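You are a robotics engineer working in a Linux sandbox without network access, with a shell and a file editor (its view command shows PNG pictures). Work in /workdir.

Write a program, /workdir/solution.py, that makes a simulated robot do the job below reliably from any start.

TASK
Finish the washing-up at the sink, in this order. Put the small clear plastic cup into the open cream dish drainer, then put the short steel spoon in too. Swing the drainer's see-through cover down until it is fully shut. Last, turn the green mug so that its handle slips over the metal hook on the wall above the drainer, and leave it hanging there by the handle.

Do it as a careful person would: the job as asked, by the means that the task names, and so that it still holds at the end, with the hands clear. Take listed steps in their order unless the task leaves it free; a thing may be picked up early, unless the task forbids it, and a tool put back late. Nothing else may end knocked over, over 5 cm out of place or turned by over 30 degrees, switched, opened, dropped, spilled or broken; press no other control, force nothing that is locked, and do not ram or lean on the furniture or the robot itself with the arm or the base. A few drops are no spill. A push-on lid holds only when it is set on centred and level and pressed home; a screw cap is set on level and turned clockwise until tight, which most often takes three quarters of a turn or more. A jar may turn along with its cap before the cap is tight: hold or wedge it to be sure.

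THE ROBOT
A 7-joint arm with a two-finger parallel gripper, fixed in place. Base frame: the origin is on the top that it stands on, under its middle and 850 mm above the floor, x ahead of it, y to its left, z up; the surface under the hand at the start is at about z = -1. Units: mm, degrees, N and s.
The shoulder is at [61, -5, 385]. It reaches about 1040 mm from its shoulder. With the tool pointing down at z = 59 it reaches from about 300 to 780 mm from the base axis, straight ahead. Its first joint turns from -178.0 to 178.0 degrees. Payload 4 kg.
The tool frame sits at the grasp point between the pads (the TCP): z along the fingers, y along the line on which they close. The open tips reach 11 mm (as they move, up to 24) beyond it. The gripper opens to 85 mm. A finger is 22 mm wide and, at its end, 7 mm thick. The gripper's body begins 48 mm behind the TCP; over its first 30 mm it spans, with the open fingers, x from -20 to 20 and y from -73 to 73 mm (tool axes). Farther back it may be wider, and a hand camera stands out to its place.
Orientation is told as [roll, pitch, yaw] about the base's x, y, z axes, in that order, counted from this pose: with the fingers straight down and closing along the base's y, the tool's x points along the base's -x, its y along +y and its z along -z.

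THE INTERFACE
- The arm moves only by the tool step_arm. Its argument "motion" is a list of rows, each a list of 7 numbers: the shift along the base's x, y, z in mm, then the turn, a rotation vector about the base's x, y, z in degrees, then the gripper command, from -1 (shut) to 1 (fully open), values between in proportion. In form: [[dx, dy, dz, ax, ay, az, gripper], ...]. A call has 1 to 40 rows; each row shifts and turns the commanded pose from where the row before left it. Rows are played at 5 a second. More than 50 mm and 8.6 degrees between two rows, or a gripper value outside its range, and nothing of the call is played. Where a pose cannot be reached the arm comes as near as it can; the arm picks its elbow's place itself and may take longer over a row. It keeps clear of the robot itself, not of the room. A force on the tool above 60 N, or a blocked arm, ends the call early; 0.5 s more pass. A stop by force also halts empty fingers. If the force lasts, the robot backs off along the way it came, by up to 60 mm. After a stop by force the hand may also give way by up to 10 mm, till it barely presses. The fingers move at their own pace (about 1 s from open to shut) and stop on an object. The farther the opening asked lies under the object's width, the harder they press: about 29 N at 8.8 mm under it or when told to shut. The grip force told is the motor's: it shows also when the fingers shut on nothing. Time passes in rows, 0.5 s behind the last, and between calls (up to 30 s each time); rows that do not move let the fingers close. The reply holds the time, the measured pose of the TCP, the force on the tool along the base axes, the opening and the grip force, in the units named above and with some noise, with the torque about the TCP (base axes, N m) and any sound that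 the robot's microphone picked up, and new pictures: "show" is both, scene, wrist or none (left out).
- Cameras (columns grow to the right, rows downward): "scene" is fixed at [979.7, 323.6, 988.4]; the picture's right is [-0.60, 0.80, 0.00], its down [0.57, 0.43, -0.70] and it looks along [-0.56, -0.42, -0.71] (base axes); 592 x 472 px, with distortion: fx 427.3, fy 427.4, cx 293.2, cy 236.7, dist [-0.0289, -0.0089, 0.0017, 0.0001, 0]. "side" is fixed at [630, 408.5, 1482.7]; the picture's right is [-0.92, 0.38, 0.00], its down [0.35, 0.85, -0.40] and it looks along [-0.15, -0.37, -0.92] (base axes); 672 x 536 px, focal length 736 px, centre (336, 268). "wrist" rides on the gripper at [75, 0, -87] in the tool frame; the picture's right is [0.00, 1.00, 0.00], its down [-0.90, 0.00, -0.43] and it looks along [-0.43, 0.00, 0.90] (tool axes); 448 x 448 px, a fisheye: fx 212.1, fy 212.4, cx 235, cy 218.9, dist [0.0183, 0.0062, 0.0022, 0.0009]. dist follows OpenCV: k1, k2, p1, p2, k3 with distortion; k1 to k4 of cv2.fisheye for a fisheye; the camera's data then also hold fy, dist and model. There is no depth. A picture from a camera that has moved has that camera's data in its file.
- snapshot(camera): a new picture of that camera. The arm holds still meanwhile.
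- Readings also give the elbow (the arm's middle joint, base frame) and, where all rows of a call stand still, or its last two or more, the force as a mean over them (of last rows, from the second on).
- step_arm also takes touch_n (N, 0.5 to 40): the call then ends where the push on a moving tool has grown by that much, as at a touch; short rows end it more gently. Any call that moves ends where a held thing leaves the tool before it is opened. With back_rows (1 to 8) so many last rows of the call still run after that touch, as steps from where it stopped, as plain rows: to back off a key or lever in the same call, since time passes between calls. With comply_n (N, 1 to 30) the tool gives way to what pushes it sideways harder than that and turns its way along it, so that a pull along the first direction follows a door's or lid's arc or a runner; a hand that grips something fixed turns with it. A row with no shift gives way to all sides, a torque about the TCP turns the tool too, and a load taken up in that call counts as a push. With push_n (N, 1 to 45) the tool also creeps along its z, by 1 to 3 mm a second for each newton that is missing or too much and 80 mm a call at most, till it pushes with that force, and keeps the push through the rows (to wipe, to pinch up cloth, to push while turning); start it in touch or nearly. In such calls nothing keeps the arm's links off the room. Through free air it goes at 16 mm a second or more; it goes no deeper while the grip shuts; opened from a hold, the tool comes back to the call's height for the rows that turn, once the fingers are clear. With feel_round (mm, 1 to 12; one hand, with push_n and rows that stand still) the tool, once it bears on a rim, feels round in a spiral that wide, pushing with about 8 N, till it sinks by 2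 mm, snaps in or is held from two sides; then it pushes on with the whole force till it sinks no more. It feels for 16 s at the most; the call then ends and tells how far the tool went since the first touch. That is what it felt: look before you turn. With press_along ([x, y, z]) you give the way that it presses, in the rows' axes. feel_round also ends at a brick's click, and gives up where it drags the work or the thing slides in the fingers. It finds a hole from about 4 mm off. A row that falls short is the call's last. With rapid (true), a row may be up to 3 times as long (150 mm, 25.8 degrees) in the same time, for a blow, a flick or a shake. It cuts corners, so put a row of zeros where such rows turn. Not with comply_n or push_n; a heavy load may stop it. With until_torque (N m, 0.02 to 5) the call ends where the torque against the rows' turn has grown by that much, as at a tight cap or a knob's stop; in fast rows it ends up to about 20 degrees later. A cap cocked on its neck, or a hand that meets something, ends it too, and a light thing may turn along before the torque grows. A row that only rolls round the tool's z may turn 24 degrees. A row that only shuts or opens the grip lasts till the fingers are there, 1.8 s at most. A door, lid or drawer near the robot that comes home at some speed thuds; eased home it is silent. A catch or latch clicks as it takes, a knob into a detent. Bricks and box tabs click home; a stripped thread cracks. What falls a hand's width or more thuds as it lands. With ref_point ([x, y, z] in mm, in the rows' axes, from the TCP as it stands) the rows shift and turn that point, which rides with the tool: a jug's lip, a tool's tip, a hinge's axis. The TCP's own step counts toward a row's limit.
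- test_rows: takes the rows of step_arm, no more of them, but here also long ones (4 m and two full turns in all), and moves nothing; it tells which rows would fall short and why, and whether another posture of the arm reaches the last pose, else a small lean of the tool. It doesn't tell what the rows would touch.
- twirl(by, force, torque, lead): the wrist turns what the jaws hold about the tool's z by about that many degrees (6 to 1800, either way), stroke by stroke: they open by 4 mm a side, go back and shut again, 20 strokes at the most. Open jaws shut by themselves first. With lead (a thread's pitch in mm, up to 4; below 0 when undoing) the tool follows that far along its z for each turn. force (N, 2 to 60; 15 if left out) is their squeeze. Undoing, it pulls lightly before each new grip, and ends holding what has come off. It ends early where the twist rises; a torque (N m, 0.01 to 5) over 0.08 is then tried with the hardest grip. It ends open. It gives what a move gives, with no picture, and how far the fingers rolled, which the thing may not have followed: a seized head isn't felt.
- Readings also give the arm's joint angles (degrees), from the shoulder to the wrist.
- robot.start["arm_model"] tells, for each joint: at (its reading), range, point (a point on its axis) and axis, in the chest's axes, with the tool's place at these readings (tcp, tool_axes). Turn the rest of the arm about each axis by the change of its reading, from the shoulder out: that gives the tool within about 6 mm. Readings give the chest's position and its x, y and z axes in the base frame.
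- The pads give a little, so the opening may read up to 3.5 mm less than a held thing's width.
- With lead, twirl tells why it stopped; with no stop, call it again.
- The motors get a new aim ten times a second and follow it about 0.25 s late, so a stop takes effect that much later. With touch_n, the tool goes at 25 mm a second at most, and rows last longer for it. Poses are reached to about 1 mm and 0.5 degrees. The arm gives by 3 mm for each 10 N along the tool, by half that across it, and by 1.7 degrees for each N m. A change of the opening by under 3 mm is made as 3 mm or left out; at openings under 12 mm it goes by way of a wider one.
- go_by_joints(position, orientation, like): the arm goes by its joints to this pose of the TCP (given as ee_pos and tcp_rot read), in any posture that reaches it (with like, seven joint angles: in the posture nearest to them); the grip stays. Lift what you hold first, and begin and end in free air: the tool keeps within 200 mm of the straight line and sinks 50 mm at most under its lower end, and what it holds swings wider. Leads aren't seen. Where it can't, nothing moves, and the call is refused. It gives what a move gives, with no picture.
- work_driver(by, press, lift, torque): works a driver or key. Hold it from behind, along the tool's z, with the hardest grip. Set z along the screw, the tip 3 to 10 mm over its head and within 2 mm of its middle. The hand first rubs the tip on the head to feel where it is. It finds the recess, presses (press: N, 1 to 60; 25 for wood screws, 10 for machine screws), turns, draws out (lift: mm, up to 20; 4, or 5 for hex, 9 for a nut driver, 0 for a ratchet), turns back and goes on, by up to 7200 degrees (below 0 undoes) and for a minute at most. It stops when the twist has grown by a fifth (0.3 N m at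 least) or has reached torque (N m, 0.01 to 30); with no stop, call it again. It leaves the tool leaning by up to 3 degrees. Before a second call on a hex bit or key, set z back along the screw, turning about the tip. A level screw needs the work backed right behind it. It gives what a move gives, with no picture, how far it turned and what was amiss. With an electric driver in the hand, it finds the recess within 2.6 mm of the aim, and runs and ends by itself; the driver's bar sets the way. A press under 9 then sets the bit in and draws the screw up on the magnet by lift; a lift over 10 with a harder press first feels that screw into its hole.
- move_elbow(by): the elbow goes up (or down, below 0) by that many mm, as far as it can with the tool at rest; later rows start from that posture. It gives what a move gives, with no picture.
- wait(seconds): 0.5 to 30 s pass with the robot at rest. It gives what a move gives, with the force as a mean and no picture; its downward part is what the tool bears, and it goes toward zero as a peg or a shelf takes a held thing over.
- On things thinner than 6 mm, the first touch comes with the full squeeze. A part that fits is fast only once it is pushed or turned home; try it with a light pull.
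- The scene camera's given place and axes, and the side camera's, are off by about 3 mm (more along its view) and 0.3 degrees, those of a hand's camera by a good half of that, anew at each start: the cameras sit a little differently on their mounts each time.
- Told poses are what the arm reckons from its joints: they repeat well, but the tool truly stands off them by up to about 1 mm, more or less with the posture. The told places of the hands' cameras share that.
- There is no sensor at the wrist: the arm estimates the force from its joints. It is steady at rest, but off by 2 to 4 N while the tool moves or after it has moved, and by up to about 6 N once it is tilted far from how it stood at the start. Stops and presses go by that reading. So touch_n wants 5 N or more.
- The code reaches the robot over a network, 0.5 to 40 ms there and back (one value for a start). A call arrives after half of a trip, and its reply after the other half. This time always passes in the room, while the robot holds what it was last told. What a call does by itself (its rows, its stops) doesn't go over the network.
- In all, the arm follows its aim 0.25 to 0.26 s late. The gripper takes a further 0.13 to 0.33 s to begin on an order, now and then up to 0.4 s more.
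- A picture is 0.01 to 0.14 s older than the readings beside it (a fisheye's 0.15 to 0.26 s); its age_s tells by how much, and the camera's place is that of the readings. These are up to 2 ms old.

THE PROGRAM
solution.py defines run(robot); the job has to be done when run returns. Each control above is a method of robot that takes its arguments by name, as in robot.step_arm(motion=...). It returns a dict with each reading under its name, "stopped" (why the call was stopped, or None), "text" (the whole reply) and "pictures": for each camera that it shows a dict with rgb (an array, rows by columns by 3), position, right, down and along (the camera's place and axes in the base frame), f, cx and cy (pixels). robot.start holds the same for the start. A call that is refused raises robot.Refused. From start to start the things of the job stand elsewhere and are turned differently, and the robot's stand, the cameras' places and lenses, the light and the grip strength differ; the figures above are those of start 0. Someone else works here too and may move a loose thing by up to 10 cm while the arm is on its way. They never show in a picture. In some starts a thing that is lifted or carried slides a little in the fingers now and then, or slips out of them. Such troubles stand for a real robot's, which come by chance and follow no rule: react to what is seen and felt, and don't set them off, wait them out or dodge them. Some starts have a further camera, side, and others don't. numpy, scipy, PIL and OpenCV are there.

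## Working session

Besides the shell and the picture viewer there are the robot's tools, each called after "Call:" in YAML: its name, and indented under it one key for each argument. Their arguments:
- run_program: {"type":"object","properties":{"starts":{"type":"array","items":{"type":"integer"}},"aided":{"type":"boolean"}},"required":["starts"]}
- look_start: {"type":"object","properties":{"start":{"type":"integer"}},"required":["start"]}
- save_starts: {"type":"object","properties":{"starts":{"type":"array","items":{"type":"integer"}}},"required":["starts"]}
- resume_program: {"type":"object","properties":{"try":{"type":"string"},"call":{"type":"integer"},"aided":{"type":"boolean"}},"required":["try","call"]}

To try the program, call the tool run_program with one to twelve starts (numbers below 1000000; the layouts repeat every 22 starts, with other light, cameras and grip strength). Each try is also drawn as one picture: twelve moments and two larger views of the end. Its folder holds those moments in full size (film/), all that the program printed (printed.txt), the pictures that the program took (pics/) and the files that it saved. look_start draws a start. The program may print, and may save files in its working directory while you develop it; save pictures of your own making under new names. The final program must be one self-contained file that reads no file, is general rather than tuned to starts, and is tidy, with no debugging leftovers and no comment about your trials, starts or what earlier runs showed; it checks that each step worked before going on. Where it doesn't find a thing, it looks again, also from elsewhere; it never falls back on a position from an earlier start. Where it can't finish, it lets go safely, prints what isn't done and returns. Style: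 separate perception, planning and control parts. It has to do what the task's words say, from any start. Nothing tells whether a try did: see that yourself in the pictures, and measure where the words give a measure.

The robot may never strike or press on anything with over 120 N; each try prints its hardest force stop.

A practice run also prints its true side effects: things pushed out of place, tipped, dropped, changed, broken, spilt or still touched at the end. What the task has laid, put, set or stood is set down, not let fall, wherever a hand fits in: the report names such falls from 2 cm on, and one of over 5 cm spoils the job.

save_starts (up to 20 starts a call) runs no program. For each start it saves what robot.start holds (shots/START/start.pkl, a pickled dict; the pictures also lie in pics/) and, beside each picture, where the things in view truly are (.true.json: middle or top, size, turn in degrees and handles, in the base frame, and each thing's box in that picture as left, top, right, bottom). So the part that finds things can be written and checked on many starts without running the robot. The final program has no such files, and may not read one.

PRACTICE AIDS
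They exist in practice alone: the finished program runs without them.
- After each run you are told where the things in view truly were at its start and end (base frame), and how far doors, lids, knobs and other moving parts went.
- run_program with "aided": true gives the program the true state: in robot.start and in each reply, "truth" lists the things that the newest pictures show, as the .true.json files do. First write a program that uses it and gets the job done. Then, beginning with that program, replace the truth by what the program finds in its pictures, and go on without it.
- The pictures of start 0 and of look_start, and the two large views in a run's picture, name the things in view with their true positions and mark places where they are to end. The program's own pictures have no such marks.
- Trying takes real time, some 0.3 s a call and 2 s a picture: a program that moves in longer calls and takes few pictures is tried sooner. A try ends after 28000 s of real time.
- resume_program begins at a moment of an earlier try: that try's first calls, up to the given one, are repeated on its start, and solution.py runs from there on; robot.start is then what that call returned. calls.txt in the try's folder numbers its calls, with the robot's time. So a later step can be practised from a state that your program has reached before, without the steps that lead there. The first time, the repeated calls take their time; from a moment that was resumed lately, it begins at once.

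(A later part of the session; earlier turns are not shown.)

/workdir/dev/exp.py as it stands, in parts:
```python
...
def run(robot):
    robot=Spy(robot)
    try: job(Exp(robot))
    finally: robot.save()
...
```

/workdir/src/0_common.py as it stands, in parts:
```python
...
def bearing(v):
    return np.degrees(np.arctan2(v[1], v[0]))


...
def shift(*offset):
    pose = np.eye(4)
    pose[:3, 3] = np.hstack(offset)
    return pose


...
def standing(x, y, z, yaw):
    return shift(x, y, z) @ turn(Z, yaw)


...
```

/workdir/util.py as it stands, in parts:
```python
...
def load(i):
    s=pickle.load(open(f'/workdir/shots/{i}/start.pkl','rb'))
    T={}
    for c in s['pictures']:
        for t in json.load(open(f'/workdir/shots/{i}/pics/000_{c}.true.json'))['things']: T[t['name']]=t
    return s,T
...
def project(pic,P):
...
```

```bash
cd /workdir; cat dev/flow1.py dev/spy.py util.py x.sh mont.py mt.py dev/common_test.py
```

```text
class Job:
    def __init__(s,robot):
        s.robot=robot; s.arm=Arm(robot); s.planner=Planner(s.arm.model); s.T={}
        s.note(robot.start['truth']); s.D0=s.drainer; s.wall=s.D0@shift(72,-175,0); s.angle=112; s.things={}
    def note(s,truth):
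        for t in truth or []: s.T[t['name']]=t
    @property
    def drainer(s):
        c=s.T['drainer cover']; return standing(c['pivot'][0],c['pivot'][1],0,bearing(c['axis']))
    def pose(s,name):
        t=s.T[{'cup':'clear plastic cup','spoon':'short steel spoon','mug':'enamel mug'}[name]]; c=np.array(t['centre'],float)
        print('   truth',name,apply(invert(s.drainer),c),t['yaw'],t['tilt'])
        if t['tilt']>25: raise Lost(name+' lying')
        if name=='cup': return standing(c[0],c[1],c[2]-41,0)
        if name=='spoon': return standing(c[0],c[1],c[2]-4,t['yaw']+90)
        return standing(*(c-15.5*heading(t['yaw'])-39*Z),t['yaw'])
    def look(s,tag,*cams):
        s.arm.rest(); s.robot.tag=tag
        for cam in ('wrist',)+cams:
            try: s.note(s.robot.snapshot(camera=cam)['truth'])
            except s.robot.Refused: pass
    def space(s,without=(),cover=True):
        b=drainer_boxes(s.drainer,s.angle if cover else None)+kitchen_boxes(s.wall)+stand_boxes()
        for k,p in s.things.items():
            if k not in without and k!='spoon': b.append(box(p,(-35,-35,0),(70 if k=='mug' else 35,35,82)))
        return Space(b)
    def must(s,stop):
        if stop: raise Trouble(stop)
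    def goto(s,q,load=(),without=()):
        s.must(s.arm.follow(s.planner.route(s.arm.joints,q,s.space(without),hand_balls(s.arm.opening,load=load))))
    def view(s,plans,tag,*cams):
        s.goto(s.planner.choose(plans,s.arm.joints,s.space(),hand_balls(s.arm.opening),5).joints); s.look(tag,*cams)
    def approach(s,name,plans,opening,choose=None):
        for _ in range(4):
            p=s.pose(name); s.things[name]=p
            plan=(choose or s.planner.choose)(plans(p),s.arm.joints,s.space([name]),hand_balls(opening))
            print('plan',name,round(plan.score),plan.penalty,plan.joints)
            s.goto(plan.joints); s.look(name+'hover'); p2=s.pose(name); s.things[name]=p2
            d=distance(p,p2)
            if d[0]<12 and d[1]<10: return p2,plan
            print('MOVED',name,d)
        raise Trouble('moves')
    def stow(s,name,plans,opening):
        A=s.arm; A.grip(opening)
        p,plan=s.approach(name,lambda p:plans(s.drainer,p),opening,lambda *a:s.planner.choose_with_sequel(*a,lambda plan:lowering_plans(s.drainer,plan.grip,plan.goal),0.6)); pick=p@plan.grip
        A.move([backed(pick,45)],80)
        if name=='cup': s.must(A.move([pick],25,touch_n=6))
        else:
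            s.must(A.move([raised(pick,10)],25,touch_n=6)); A.move([raised(pick,-8)],15,touch_n=5); A.move([raised(A.pose,2.5)],15)
        A.grip(0)
        if A.opening<3: s.look(name+'missed','scene'); raise Trouble('missed')
        way=way_into_drainer(s.drainer,p,plan.grip,plan.goal)
        s.must(A.move(way[:1],100)); s.look(name+'lifted'); s.must(A.move(way[1:])); print('  end err',A.joints-plan.end)
        low=s.planner.choose(lowering_plans(s.drainer,plan.grip,plan.goal),A.joints,s.space([name]),hand_balls(opening),1,0.6); print('  low',low.score,low.joints-A.joints,low.joints)
        if Planner.travel(low.joints,A.joints)>3: s.goto(low.joints,without=[name])
        s.must(A.move(low.poses[1:],100)); print('  end err',A.joints-low.end,s.planner.gaps(A.joints,s.space([name]),hand_balls(opening))); s.look(name+'over')
        A.move([raised(low.poses[-1],-22)],15,touch_n=5); print('  down',(A.pose[:3,3]-low.poses[-1][:3,3]))
        A.grip(A.opening+(22 if name=='cup' else 9)); A.move([backed(A.aim,HOVER if name=='cup' else 130)],100); s.look(name+'left','scene','side')
        s.things.pop(name,0); s.things[name]=s.pose(name)
    def cup(s):
        s.view(views_from_above(apply(s.drainer,(200,280,3)),270),'survey','scene','side'); s.things['mug']=s.pose('mug')
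        s.stow('cup',cup_plans,36)
    def spoon(s): s.stow('spoon',spoon_plans,32)
    def cover(s):
        A=s.arm; A.grip(35); D=s.drainer
        s.view(views_from(apply(D,(-30,270,420)),apply(D,(0,40,280))),'drainer','scene','side'); D=s.drainer
        plan=s.planner.choose(cover_plans(D,s.angle),A.joints,s.space(cover=False),hand_balls(30,False),10); print('plan cover',plan.score,plan.penalty,plan.joints)
        s.goto(plan.joints); s.look('tabhover'); s.must(A.move(plan.poses[1:2],25,touch_n=6)); A.grip(0)
        s.must(A.move(plan.poses[2:-1],100,25)); A.grip(16); seat=A.aim[2,3]-21
        for _ in range(4):
            A.move([raised(A.aim,seat-A.aim[2,3])],10,touch_n=5); s.note(s.robot.snapshot(camera='wrist')['truth']); print('  ease',A.pose[2,3]-seat,s.T['drainer cover']['now'])
            if A.pose[2,3]<seat+5: break
            A.move([raised(A.pose,2),shift(4*D[:3,1]+2*Z)@A.pose],20)
        A.move([raised(A.pose,2)],20); A.move([backed(A.aim,60)],60)
        s.angle=0; s.look('tableft','scene','side'); A.grip(34)
        s.view(views_from(apply(D,(0,330,270)),apply(D,(0,222,133))),'shut')
    def mug(s):
        A=s.arm; W=s.wall
        s.view(views_from(apply(W,(-130,130,560)),apply(W,(0,20,520))),'hook1','scene','side')
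        s.view(views_from(apply(W,(-10,170,540)),apply(W,(0,20,520))),'hook2')
        s.view(views_from_above(s.things['mug'][:3,3]+[0,0,0],290),'mugview','scene','side')
        p,plan=s.approach('mug',mug_plans,34,lambda *a:s.planner.choose_with_sequel(*a,lambda plan:hanging_plans(W,plan.grip),0.2)); pick=p@plan.grip
        A.move([backed(pick,45)],80); s.must(A.move([pick],25,touch_n=6)); A.grip(0)
        if A.opening<3: s.look('mugmissed','scene'); raise Trouble('missed')
        s.look('muggrip'); s.must(A.move([raised(pick,60)],80)); s.look('muglifted')
        hang=s.planner.choose(hanging_plans(W,plan.grip),A.joints,s.space(['mug']),hand_balls(24),3,0.2); print('hang',hang.score,hang.goal,hang.joints,'grip',plan.grip[:3,3],plan.grip[:3,2])
        s.goto(hang.joints,carried_balls(plan.grip,MUG_BALLS),['mug']); s.look('prehang','scene','side'); w=hang.poses
        t=s.T['enamel mug']; print('in hand err',apply(invert(A.pose),t['centre'])-apply(invert(plan.grip),(15.5,0,39)))
        s.must(A.move([w[1]],50)); s.look('above'); s.must(A.move([w[2]],20,touch_n=6))
        p0=A.pose; print('pull',bool(A.move([shift(24*W[:3,1])@w[2]],12,touch_n=5)),(invert(W)@A.pose)[:3,3]-(invert(W)@p0)[:3,3]); s.must(A.move([w[2]],25)); s.look('in')
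        print('swing',A.move(w[3:-1],40,15,touch_n=10)); s.look('swung'); A.grip(28); A.move([backed(A.aim,70)],40); A.rest(1); s.look('hung','scene','side')
class Lost(Exception): pass
def run(robot):
    robot=Spy(robot,False); J=Job(robot)
    try:
        for step in (J.cup,J.spoon,J.cover,J.mug):
            for k in range(3):
                try: step(); break
                except Lost as e: print('LOST',e); break
                except Trouble as e:
                    print('TROUBLE',step.__name__,e,J.arm.pose[:3,3],J.arm.opening); J.look('trouble','scene','side'); J.arm.rest(2); J.look('trouble2','scene','side')
                    J.arm.grip(36); J.arm.move([backed(J.arm.aim,50)],60)
    except Lost as e: print('LOST',e)
    finally: robot.save()
import pickle
np.set_printoptions(precision=1,suppress=True,linewidth=200)
class Spy:
    """logs every call"""
    def __init__(s,robot,verbose=True):
        s._r=robot; s.start=robot.start; s.Refused=robot.Refused; s.log=[]; s.n=0; s.last=robot.start; s.tag=''; s.verbose=verbose
    def __getattr__(s,name):
        f=getattr(s._r,name)
        def g(**kw):
            s.n+=1
            try: r=f(**kw)
            except s.Refused as e:
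                print('#',s.n,name,'REFUSED',e); raise
            if name=='snapshot':
                s.log.append(dict(n=s.n,tag=s.tag,cam=kw['camera'],pic=r['pictures'][kw['camera']],ee=s.last['ee_pos'],rot=s.last['tcp_rot'],q=s.last['joint angles'],w=s.last['gripper_width'],truth=r.get('truth')))
                if s.verbose: print('#',s.n,'snap',kw['camera'],s.tag,'->',len(s.log)-1)
            elif 'ee_pos' in r:
                s.last=r
                known=('time_s','ee_pos','tcp_rot','wrist_f','wrist_t','gripper_w','grasp_f','joint','elbow','chest','stops so','hardest press','mean force')
                extra=[l for l in r['text'].split('\n') if not l.startswith(known)]
                extra=[e for e in extra if 'as much as was asked' not in e or s.verbose]
                if s.verbose or extra: print('#',s.n,name[:5],len(kw.get('motion',())),'t',r['time_s'],r['ee_pos'],'F',r['wrist_force'],'w',r['gripper_width'],r['grasp_force'],'q',np.round(r['joint angles']).astype(int).tolist(),('like err',np.abs(np.array(kw['like'])-r['joint angles']).max().round(1)) if 'like' in kw else '',[e[:70] for e in extra])
            return r
        return g
    def save(s): pickle.dump(s.log,open('log.pkl','wb'))
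def truth_drainer(truth):
    T={t['name']:t for t in truth}; c=T['drainer cover']
    return standing(c['pivot'][0],c['pivot'][1],0,bearing(c['axis'])),T
def room(D,ang,extra=()):
    return Space(drainer_boxes(D,ang)+kitchen_boxes(D@shift(72,-183,0))+stand_boxes()+list(extra))
import pickle,json,numpy as np,cv2
def load(i):
    s=pickle.load(open(f'/workdir/shots/{i}/start.pkl','rb'))
    T={}
    for c in s['pictures']:
        for t in json.load(open(f'/workdir/shots/{i}/pics/000_{c}.true.json'))['things']: T[t['name']]=t
    return s,T
def frame(T):
    c=T['drainer cover']; a=np.array(c['axis'],float); a/=np.linalg.norm(a)
    R=np.array([a,[-a[1],a[0],0],[0,0,1]]).T
    o=np.array([c['pivot'][0],c['pivot'][1],0.])
    return o,R
def project(pic,P):
    P=np.asarray(P,float); d=P-pic['position']
    x,y,z=d@pic['right'],d@pic['down'],d@pic['along']
    fy=pic.get('fy',pic['f']); k=pic.get('dist'); m=pic.get('model')
    if m=='fisheye':
        r=np.hypot(x,y)+1e-12; t=np.arctan2(r,z); t2=t*t
        s=t*(1+t2*(k[0]+t2*(k[1]+t2*(k[2]+t2*k[3]))))/r; a,b=x*s,y*s
    else:
        a,b=x/z,y/z
        if k is not None:
            r2=a*a+b*b; g=1+r2*(k[0]+r2*(k[1]+r2*k[4]))
            a,b=a*g+2*k[2]*a*b+k[3]*(r2+2*a*a),b*g+k[2]*(r2+2*b*b)+2*k[3]*a*b
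    return np.stack([pic['f']*a+pic['cx'],fy*b+pic['cy']],-1)
def plane_view(pic,origin,ex,ey,xr,yr,res,interp=cv2.INTER_CUBIC):
    xs=np.arange(xr[0],xr[1],res); ys=np.arange(yr[0],yr[1],res if yr[1]>yr[0] else -res)
    X,Y=np.meshgrid(xs,ys); P=np.asarray(origin)+X[...,None]*np.asarray(ex)+Y[...,None]*np.asarray(ey)
    uv=project(pic,P).astype(np.float32)
    return cv2.remap(np.ascontiguousarray(pic['rgb'][...,::-1]),uv[...,0],uv[...,1],interp)
def grid(im,xr,yr,res,step=20,col=(0,255,255)):
    im=im.copy(); ov=im.copy(); sy=1 if yr[1]>yr[0] else -1
    for x in np.arange(np.ceil(xr[0]/step)*step,xr[1],step):
        c=int(round((x-xr[0])/res)); cv2.line(ov,(c,0),(c,im.shape[0]),col,1); cv2.putText(im,str(int(x)),(c+2,12),0,0.4,col,1); cv2.putText(ov,str(int(x)),(c+2,12),0,0.4,col,1)
    for y in np.arange(np.ceil(min(yr)/step)*step,max(yr),step):
        r=int(round((y-yr[0])/res*sy)); cv2.line(ov,(0,r),(im.shape[1],r),col,1); cv2.putText(im,str(int(y)),(2,r-2),0,0.4,col,1); cv2.putText(ov,str(int(y)),(2,r-2),0,0.4,col,1)
    return cv2.addWeighted(im,0.8,ov,0.2,0)
def ray(pic,uv):
    uv=np.asarray(uv,float); a=(uv[...,0]-pic['cx'])/pic['f']; b=(uv[...,1]-pic['cy'])/pic.get('fy',pic['f']); k=pic.get('dist')
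    if pic.get('model')=='fisheye':
        r=np.hypot(a,b)+1e-12; t=r.copy()
        for _ in range(8): t2=t*t; t=r/(1+t2*(k[0]+t2*(k[1]+t2*(k[2]+t2*k[3]))))
        x,y,z=a/r*np.sin(t),b/r*np.sin(t),np.cos(t)
    else:
        x,y=a.copy(),b.copy()
        if k is not None:
            for _ in range(8):
                r2=x*x+y*y; g=1+r2*(k[0]+r2*(k[1]+r2*k[4]))
                x,y=(a-2*k[2]*x*y-k[3]*(r2+2*x*x))/g,(b-k[2]*(r2+2*y*y)-2*k[3]*x*y)/g
        z=np.ones_like(x)
    d=x[...,None]*pic['right']+y[...,None]*pic['down']+z[...,None]*pic['along']
    return d/np.linalg.norm(d,axis=-1,keepdims=True)
def tri(obs):
    M=np.zeros((3,3)); b=np.zeros(3)
    for pic,uv in obs:
        d=ray(pic,uv); Pm=np.eye(3)-np.outer(d,d); M+=Pm; b+=Pm@pic['position']
    X=np.linalg.solve(M,b); return X,[np.round(project(p,X)-uv,1).tolist() for p,uv in obs]
#!/bin/bash
# concatenate the given files and run them
cd /workdir; f=$(mktemp /workdir/.run_XXXX.py); cat "$@" > $f; python3 $f; rm -f $f
import sys,pickle,cv2,numpy as np
run=sys.argv[1]; cols=int(sys.argv[2]); sc=float(sys.argv[3]); L=pickle.load(open(f'/workdir/runs/{run}/log.pkl','rb'))
if len(sys.argv)<5: print([(i,l['cam'],l['tag']) for i,l in enumerate(L)]); sys.exit()
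ims=[]
for k in sys.argv[4:]:
    l=L[int(k)]; im=l['pic']['rgb'][...,::-1]; n=int(448*sc)
    h,w=im.shape[:2]; m=min(h,w); im=im[(h-m)//2:(h+m)//2,(w-m)//2:(w+m)//2]
    im=cv2.resize(im,(n,n),interpolation=cv2.INTER_CUBIC); cv2.putText(im,f"{k} {l['tag']}",(5,20),0,0.6,(0,0,255),2); ims.append(im)
while len(ims)%cols: ims.append(np.zeros_like(ims[0]))
cv2.imwrite('/workdir/view/a.png',np.vstack([np.hstack(ims[i:i+cols]) for i in range(0,len(ims),cols)]))
import sys,pickle,cv2,numpy as np,glob
# usage: mt.py runglob cols scale cam tag...
cols=int(sys.argv[2]); sc=float(sys.argv[3]); cam=sys.argv[4]; ims=[]
for tag in sys.argv[5:]:
  for f in sorted(glob.glob(f'/workdir/runs/{sys.argv[1]}/log.pkl')):
    L=pickle.load(open(f,'rb'))
    for k,l in enumerate(L):
        if l['tag']==tag and l['cam']==cam:
            im=l['pic']['rgb'][...,::-1]; n=int(448*sc); h,w=im.shape[:2]; m=min(h,w); im=im[(h-m)//2:(h+m)//2,(w-m)//2:(w+m)//2]
            im=cv2.resize(im,(n,n),interpolation=cv2.INTER_CUBIC); cv2.putText(im,f"{f.split('/')[-2]} {k} {tag}",(5,15),0,0.5,(0,0,255),1); ims.append(im); break
while len(ims)%cols: ims.append(np.zeros_like(ims[0]))
cv2.imwrite('/workdir/view/a.png',np.vstack([np.hstack(ims[i:i+cols]) for i in range(0,len(ims),cols)]))
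import time,pickle,json
import util
def truthD(T):
    o,D=util.frame(T); M=shift(o); M[:3,:3]=D; return M
def room(D,ang,extra=()):
    return Space(drainer_boxes(D,ang)+kitchen_boxes(D@shift(72,-183,0))+stand_boxes()+list(extra))
np.set_printoptions(precision=1,suppress=True,linewidth=200)
```

View /workdir/start0/pics/000_scene.png

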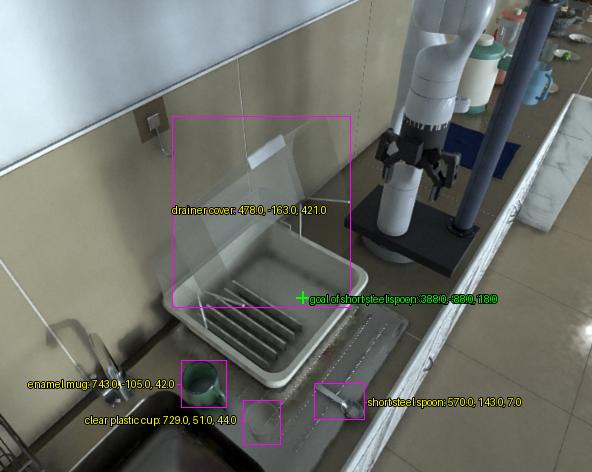

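```bash
cd /workdir; cat > dev/m1.py <<'EOF'
import util,cv2,numpy as np
ims=[]
for i in range(0,12):
    s,T=util.load(i); im=s['pictures']['scene']['rgb'][...,::-1].copy(); print(i,im.shape,list(s['pictures']),s['pictures']['scene']['position'])
    im=cv2.resize(im,(500,400)); cv2.putText(im,str(i),(5,25),0,0.8,(0,0,255),2); ims.append(im)
cv2.imwrite('view/a.png',np.vstack([np.hstack(ims[i:i+4]) for i in range(0,12,4)]))
EOF
./x.sh dev/m1.py
```

```text
0 (472, 592, 3) ['scene', 'wrist', 'side'] [979.7 323.6 988.4]
1 (472, 592, 3) ['scene', 'wrist', 'side'] [604.5 888.6 920.7]
2 (472, 592, 3) ['scene', 'wrist', 'side'] [773.8 779.4 920.2]
3 (472, 592, 3) ['scene', 'wrist', 'side'] [ 798.4  335.6 1055.5]
4 (472, 592, 3) ['scene', 'wrist', 'side'] [761.8 902.  818.9]
5 (472, 592, 3) ['scene', 'wrist', 'side'] [647.7 900.2 903.3]
6 (472, 592, 3) ['scene', 'wrist', 'side'] [ 740.7 1140.6 1195. ]
7 (472, 592, 3) ['scene', 'wrist', 'side'] [620.1 859.5 972.5]
8 (472, 592, 3) ['scene', 'wrist', 'side'] [ 425.8 1030.8 1303.4]
9 (472, 592, 3) ['scene', 'wrist', 'side'] [  96.2  651.6 1070. ]
10 (472, 592, 3) ['scene', 'wrist', 'side'] [  63.3  901.2 1335.8]
11 (472, 592, 3) ['scene', 'wrist', 'side'] [ 192.9  782.9 1068.8]
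```

View /workdir/view/a.png

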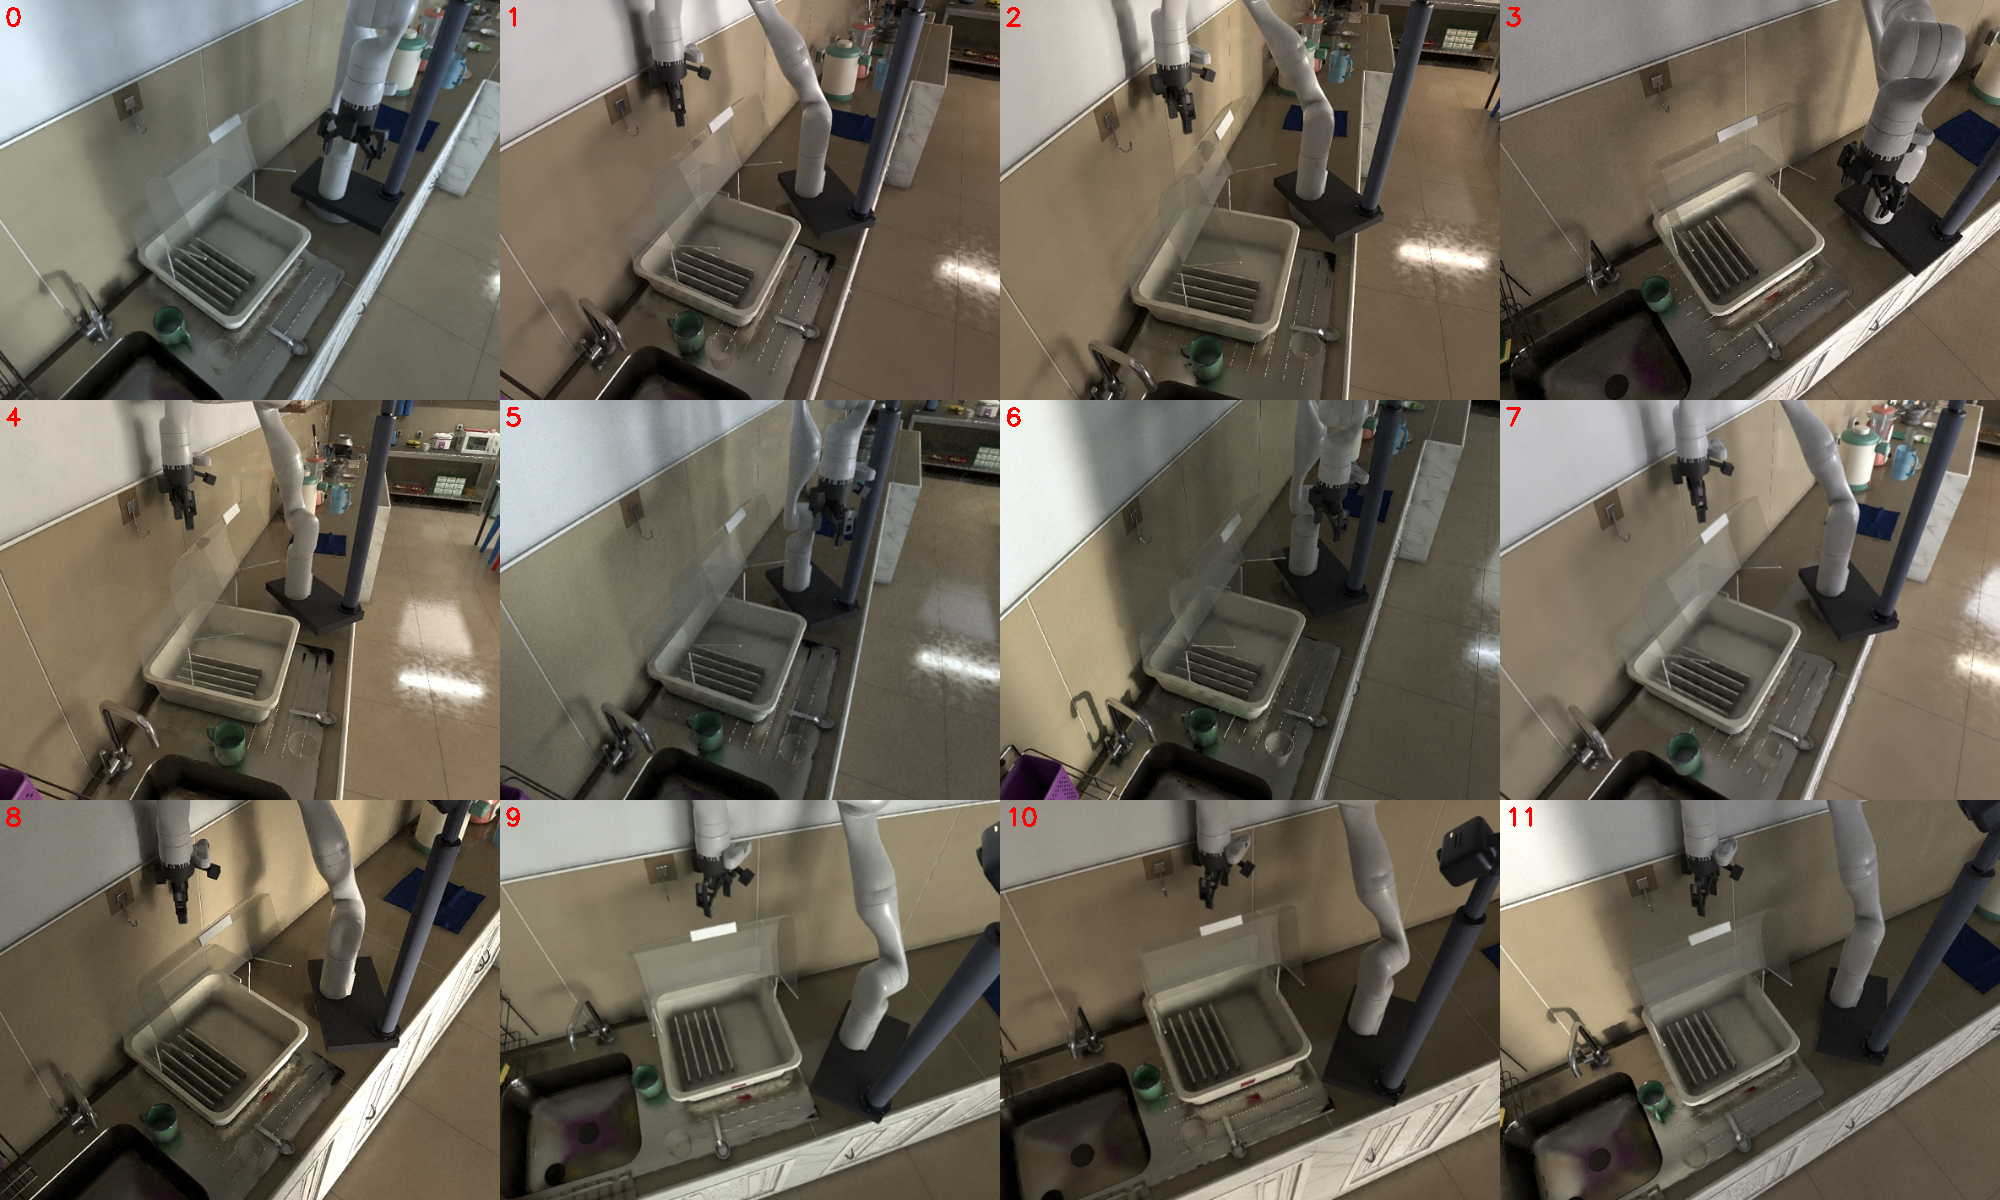

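```bash
cd /workdir; python3 mt.py '01[23]_start*' 4 1.1 wrist survey; python3 mont.py 013_start5 1 1
```

```text
[(0, 'wrist', 'survey'), (1, 'scene', 'survey'), (2, 'side', 'survey'), (3, 'wrist', 'cuphover'), (4, 'wrist', 'cupmissed'), (5, 'scene', 'cupmissed'), (6, 'wrist', 'trouble'), (7, 'scene', 'trouble'), (8, 'side', 'trouble'), (9, 'wrist', 'trouble2'), (10, 'scene', 'trouble2'), (11, 'side', 'trouble2'), (12, 'wrist', 'survey'), (13, 'scene', 'survey'), (14, 'side', 'survey'), (15, 'wrist', 'cuphover'), (16, 'wrist', 'cuplifted'), (17, 'wrist', 'cupover'), (18, 'wrist', 'cupleft'), (19, 'scene', 'cupleft'), (20, 'side', 'cupleft'), (21, 'wrist', 'spoonhover'), (22, 'wrist', 'spoonlifted'), (23, 'wrist', 'spoonover'), (24, 'wrist', 'spoonleft'), (25, 'scene', 'spoonleft'), (26, 'side', 'spoonleft'), (27, 'wrist', 'drainer'), (28, 'scene', 'drainer'), (29, 'side', 'drainer'), (30, 'wrist', 'tabhover'), (31, 'wrist', 'tabhover'), (32, 'wrist', 'tableft'), (33, 'scene', 'tableft'), (34, 'side', 'tableft'), (35, 'wrist', 'shut'), (36, 'wrist', 'hook1'), (37, 'scene', 'hook1'), (38, 'side', 'hook1'), (39, 'wrist', 'hook2'), (40, 'wrist', 'mugview'), (41, 'scene', 'mugview'), (42, 'side', 'mugview'), (43, 'wrist', 'mughover'), (44, 'wrist', 'muggrip'), (45, 'wrist', 'muglifted'), (46, 'wrist', 'prehang'), (47, 'scene', 'prehang'), (48, 'side', 'prehang'), (49, 'wrist', 'above'), (50, 'wrist', 'in'), (51, 'wrist', 'swung'), (52, 'wrist', 'hung'), (53, 'scene', 'hung'), (54, 'side', 'hung')]
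```

View /workdir/view/a.png

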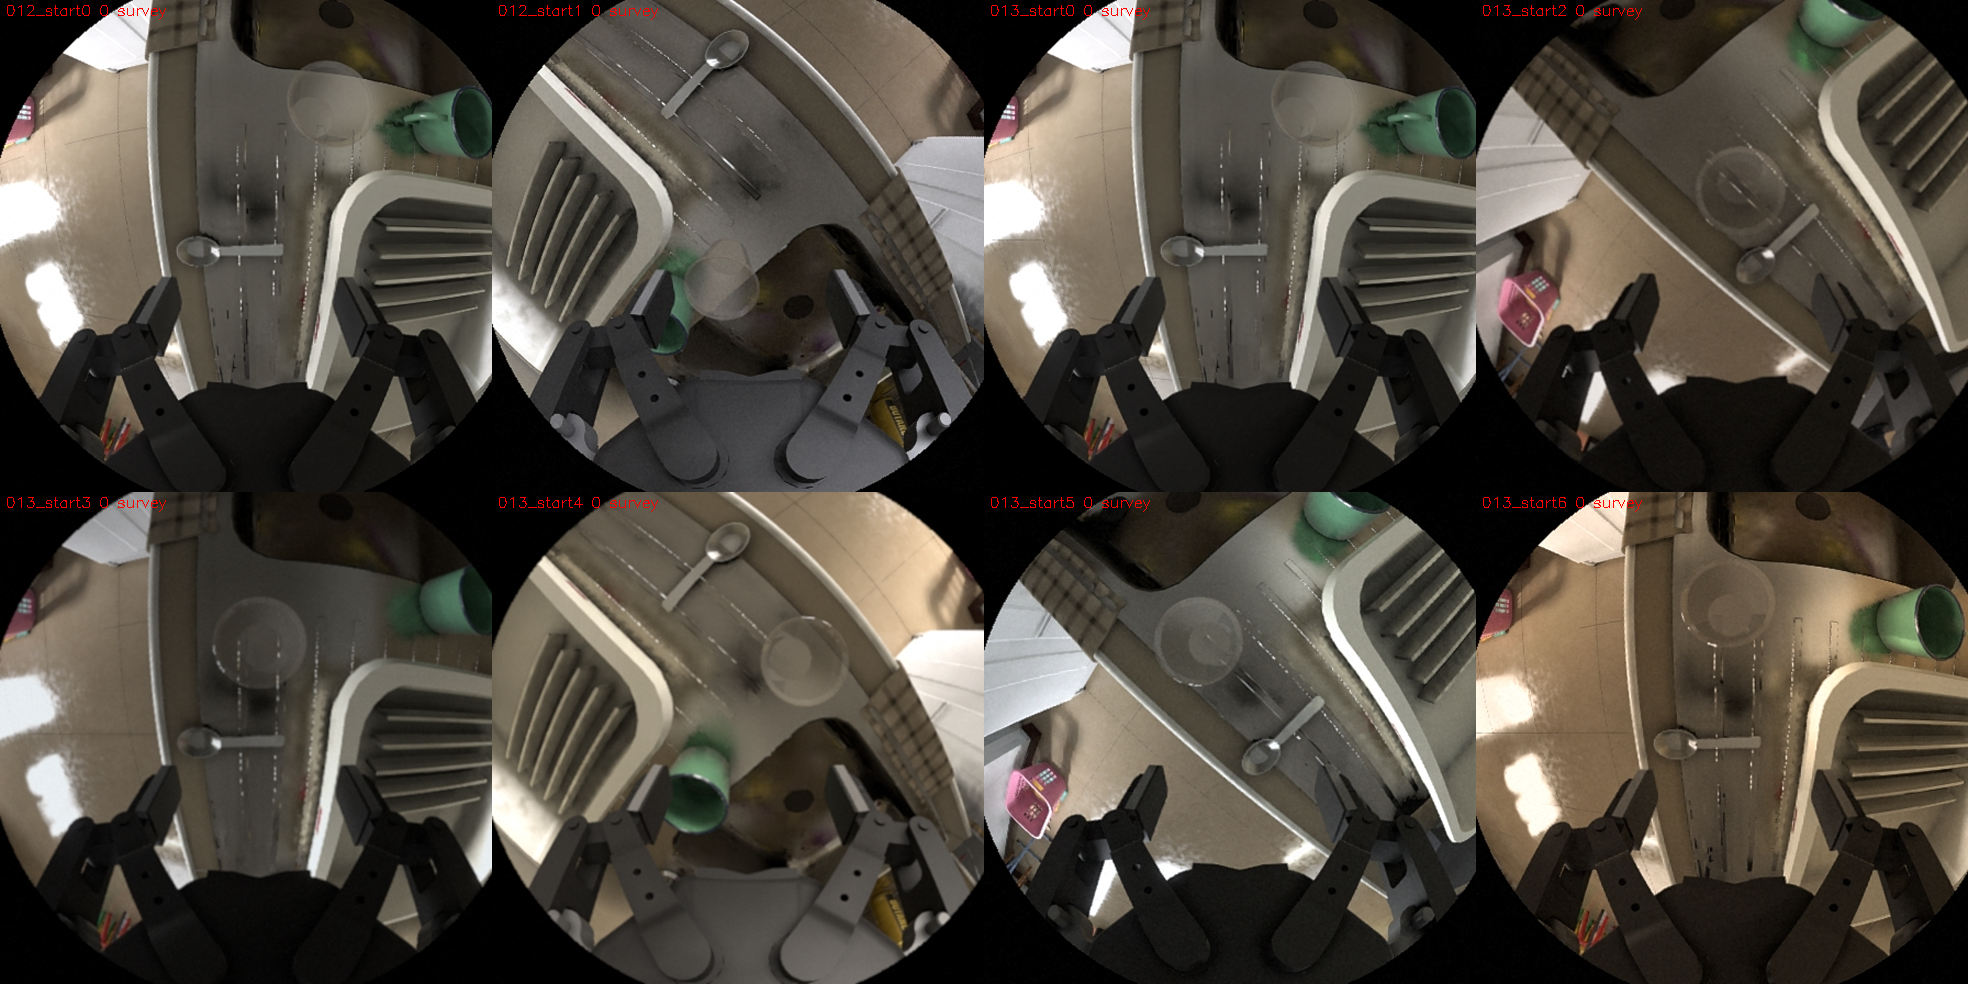

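```bash
cd /workdir; cat > dev/data.py <<'EOF'
import pickle,glob,time,util
np.set_printoptions(precision=1,suppress=True,linewidth=220)
NAMES={'cup':'clear plastic cup','spoon':'short steel spoon','mug':'enamel mug','cover':'drainer cover'}
def logs(pattern,cam=None,tags=None):
    for f in sorted(glob.glob(f'/workdir/runs/{pattern}/log.pkl')):
        L=pickle.load(open(f,'rb')); run=f.split('/')[-2]; st=int(run.split('start')[1]); T={}
        for k,l in enumerate(L):
            for t in l.get('truth') or []: T[t['name']]=t
            if (cam is None or l['cam']==cam) and (tags is None or l['tag'] in tags):
                e=dict(l); e['T']=dict(T); e['live']={t['name'] for t in l.get('truth') or []}; e['id']=f'{run}:{k}:{l["tag"]}'; e['start']=st
                p=shift(l['ee']); p[:3,:3]=Rotation.from_euler('xyz',l['rot'],degrees=True).as_matrix()@np.diag([-1.,1,-1]); e['tool']=p
                yield e
def truthD(T):
    c=T['drainer cover']; return standing(c['pivot'][0],c['pivot'][1],0,bearing(c['axis']))
def crop(pic,P,half,size=400,stretch=True):
    uv=util.project(pic,np.asarray(P,float)); s=size/(2*half)
    M=np.array([[s,0,size/2-s*uv[0]],[0,s,size/2-s*uv[1]]]); im=cv2.warpAffine(np.ascontiguousarray(pic['rgb'][...,::-1]),M,(size,size),flags=cv2.INTER_CUBIC)
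    if stretch:
        lo,hi=np.percentile(im,[3,97]); im=np.clip((im.astype(float)-lo)/(hi-lo+1)*235+10,0,255).astype(np.uint8)
    return im,M
def dots(im,M,pic,P,col=(0,0,255),r=1):
    for uv in util.project(pic,np.reshape(P,(-1,3))):
        q=M@np.r_[uv,1]
        if np.all(np.abs(q)<5000): cv2.circle(im,(int(round(q[0])),int(round(q[1]))),r,col,-1)
def label(im,text,y=14): cv2.putText(im,text,(3,y),0,0.45,(0,255,255),1); return im
def sheet(ims,cols,name='a'):
    ims=list(ims)
    while len(ims)%cols: ims.append(np.zeros_like(ims[0]))
    cv2.imwrite(f'/workdir/view/{name}.png',np.vstack([np.hstack(ims[i:i+cols]) for i in range(0,len(ims),cols)]))
EOF
cat > dev/p1.py <<'EOF'
ims=[]
for tag,half in (('survey',60),('cuphover',90),('cuplifted',130),('cupleft',100)):
  for e in list(logs('013_start[23456]','wrist',[tag]))[:5]:
    t=e['T'][NAMES['cup']]; im,M=crop(e['pic'],t['centre'],half,380); ims.append(label(im,e['id']))
print(t); print({k:v for k,v in e['pic'].items() if k!='rgb'})
sheet(ims,5)
EOF
./x.sh src/0_common.py src/1_shapes.py dev/data.py dev/p1.py
```

```text
{'name': 'clear plastic cup', 'centre': [348.0, 167.0, 58.0], 'size': [76.0, 74.0, 81.0], 'yaw': 22.0, 'tilt': 0, 'foot_top_z': [17.0, 98.0]}
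{'position': array([328.1, 295.1, 232.2]), 'right': array([ 1. , -0.2,  0.1]), 'down': array([-0.3, -0.7,  0.6]), 'along': array([-0. , -0.7, -0.8]), 'f': 212.1, 'cx': 235.0, 'cy': 218.9, 'fy': 212.4, 'dist': array([0., 0., 0., 0.]), 'model': 'fisheye', 'age_s': 0.206}
```

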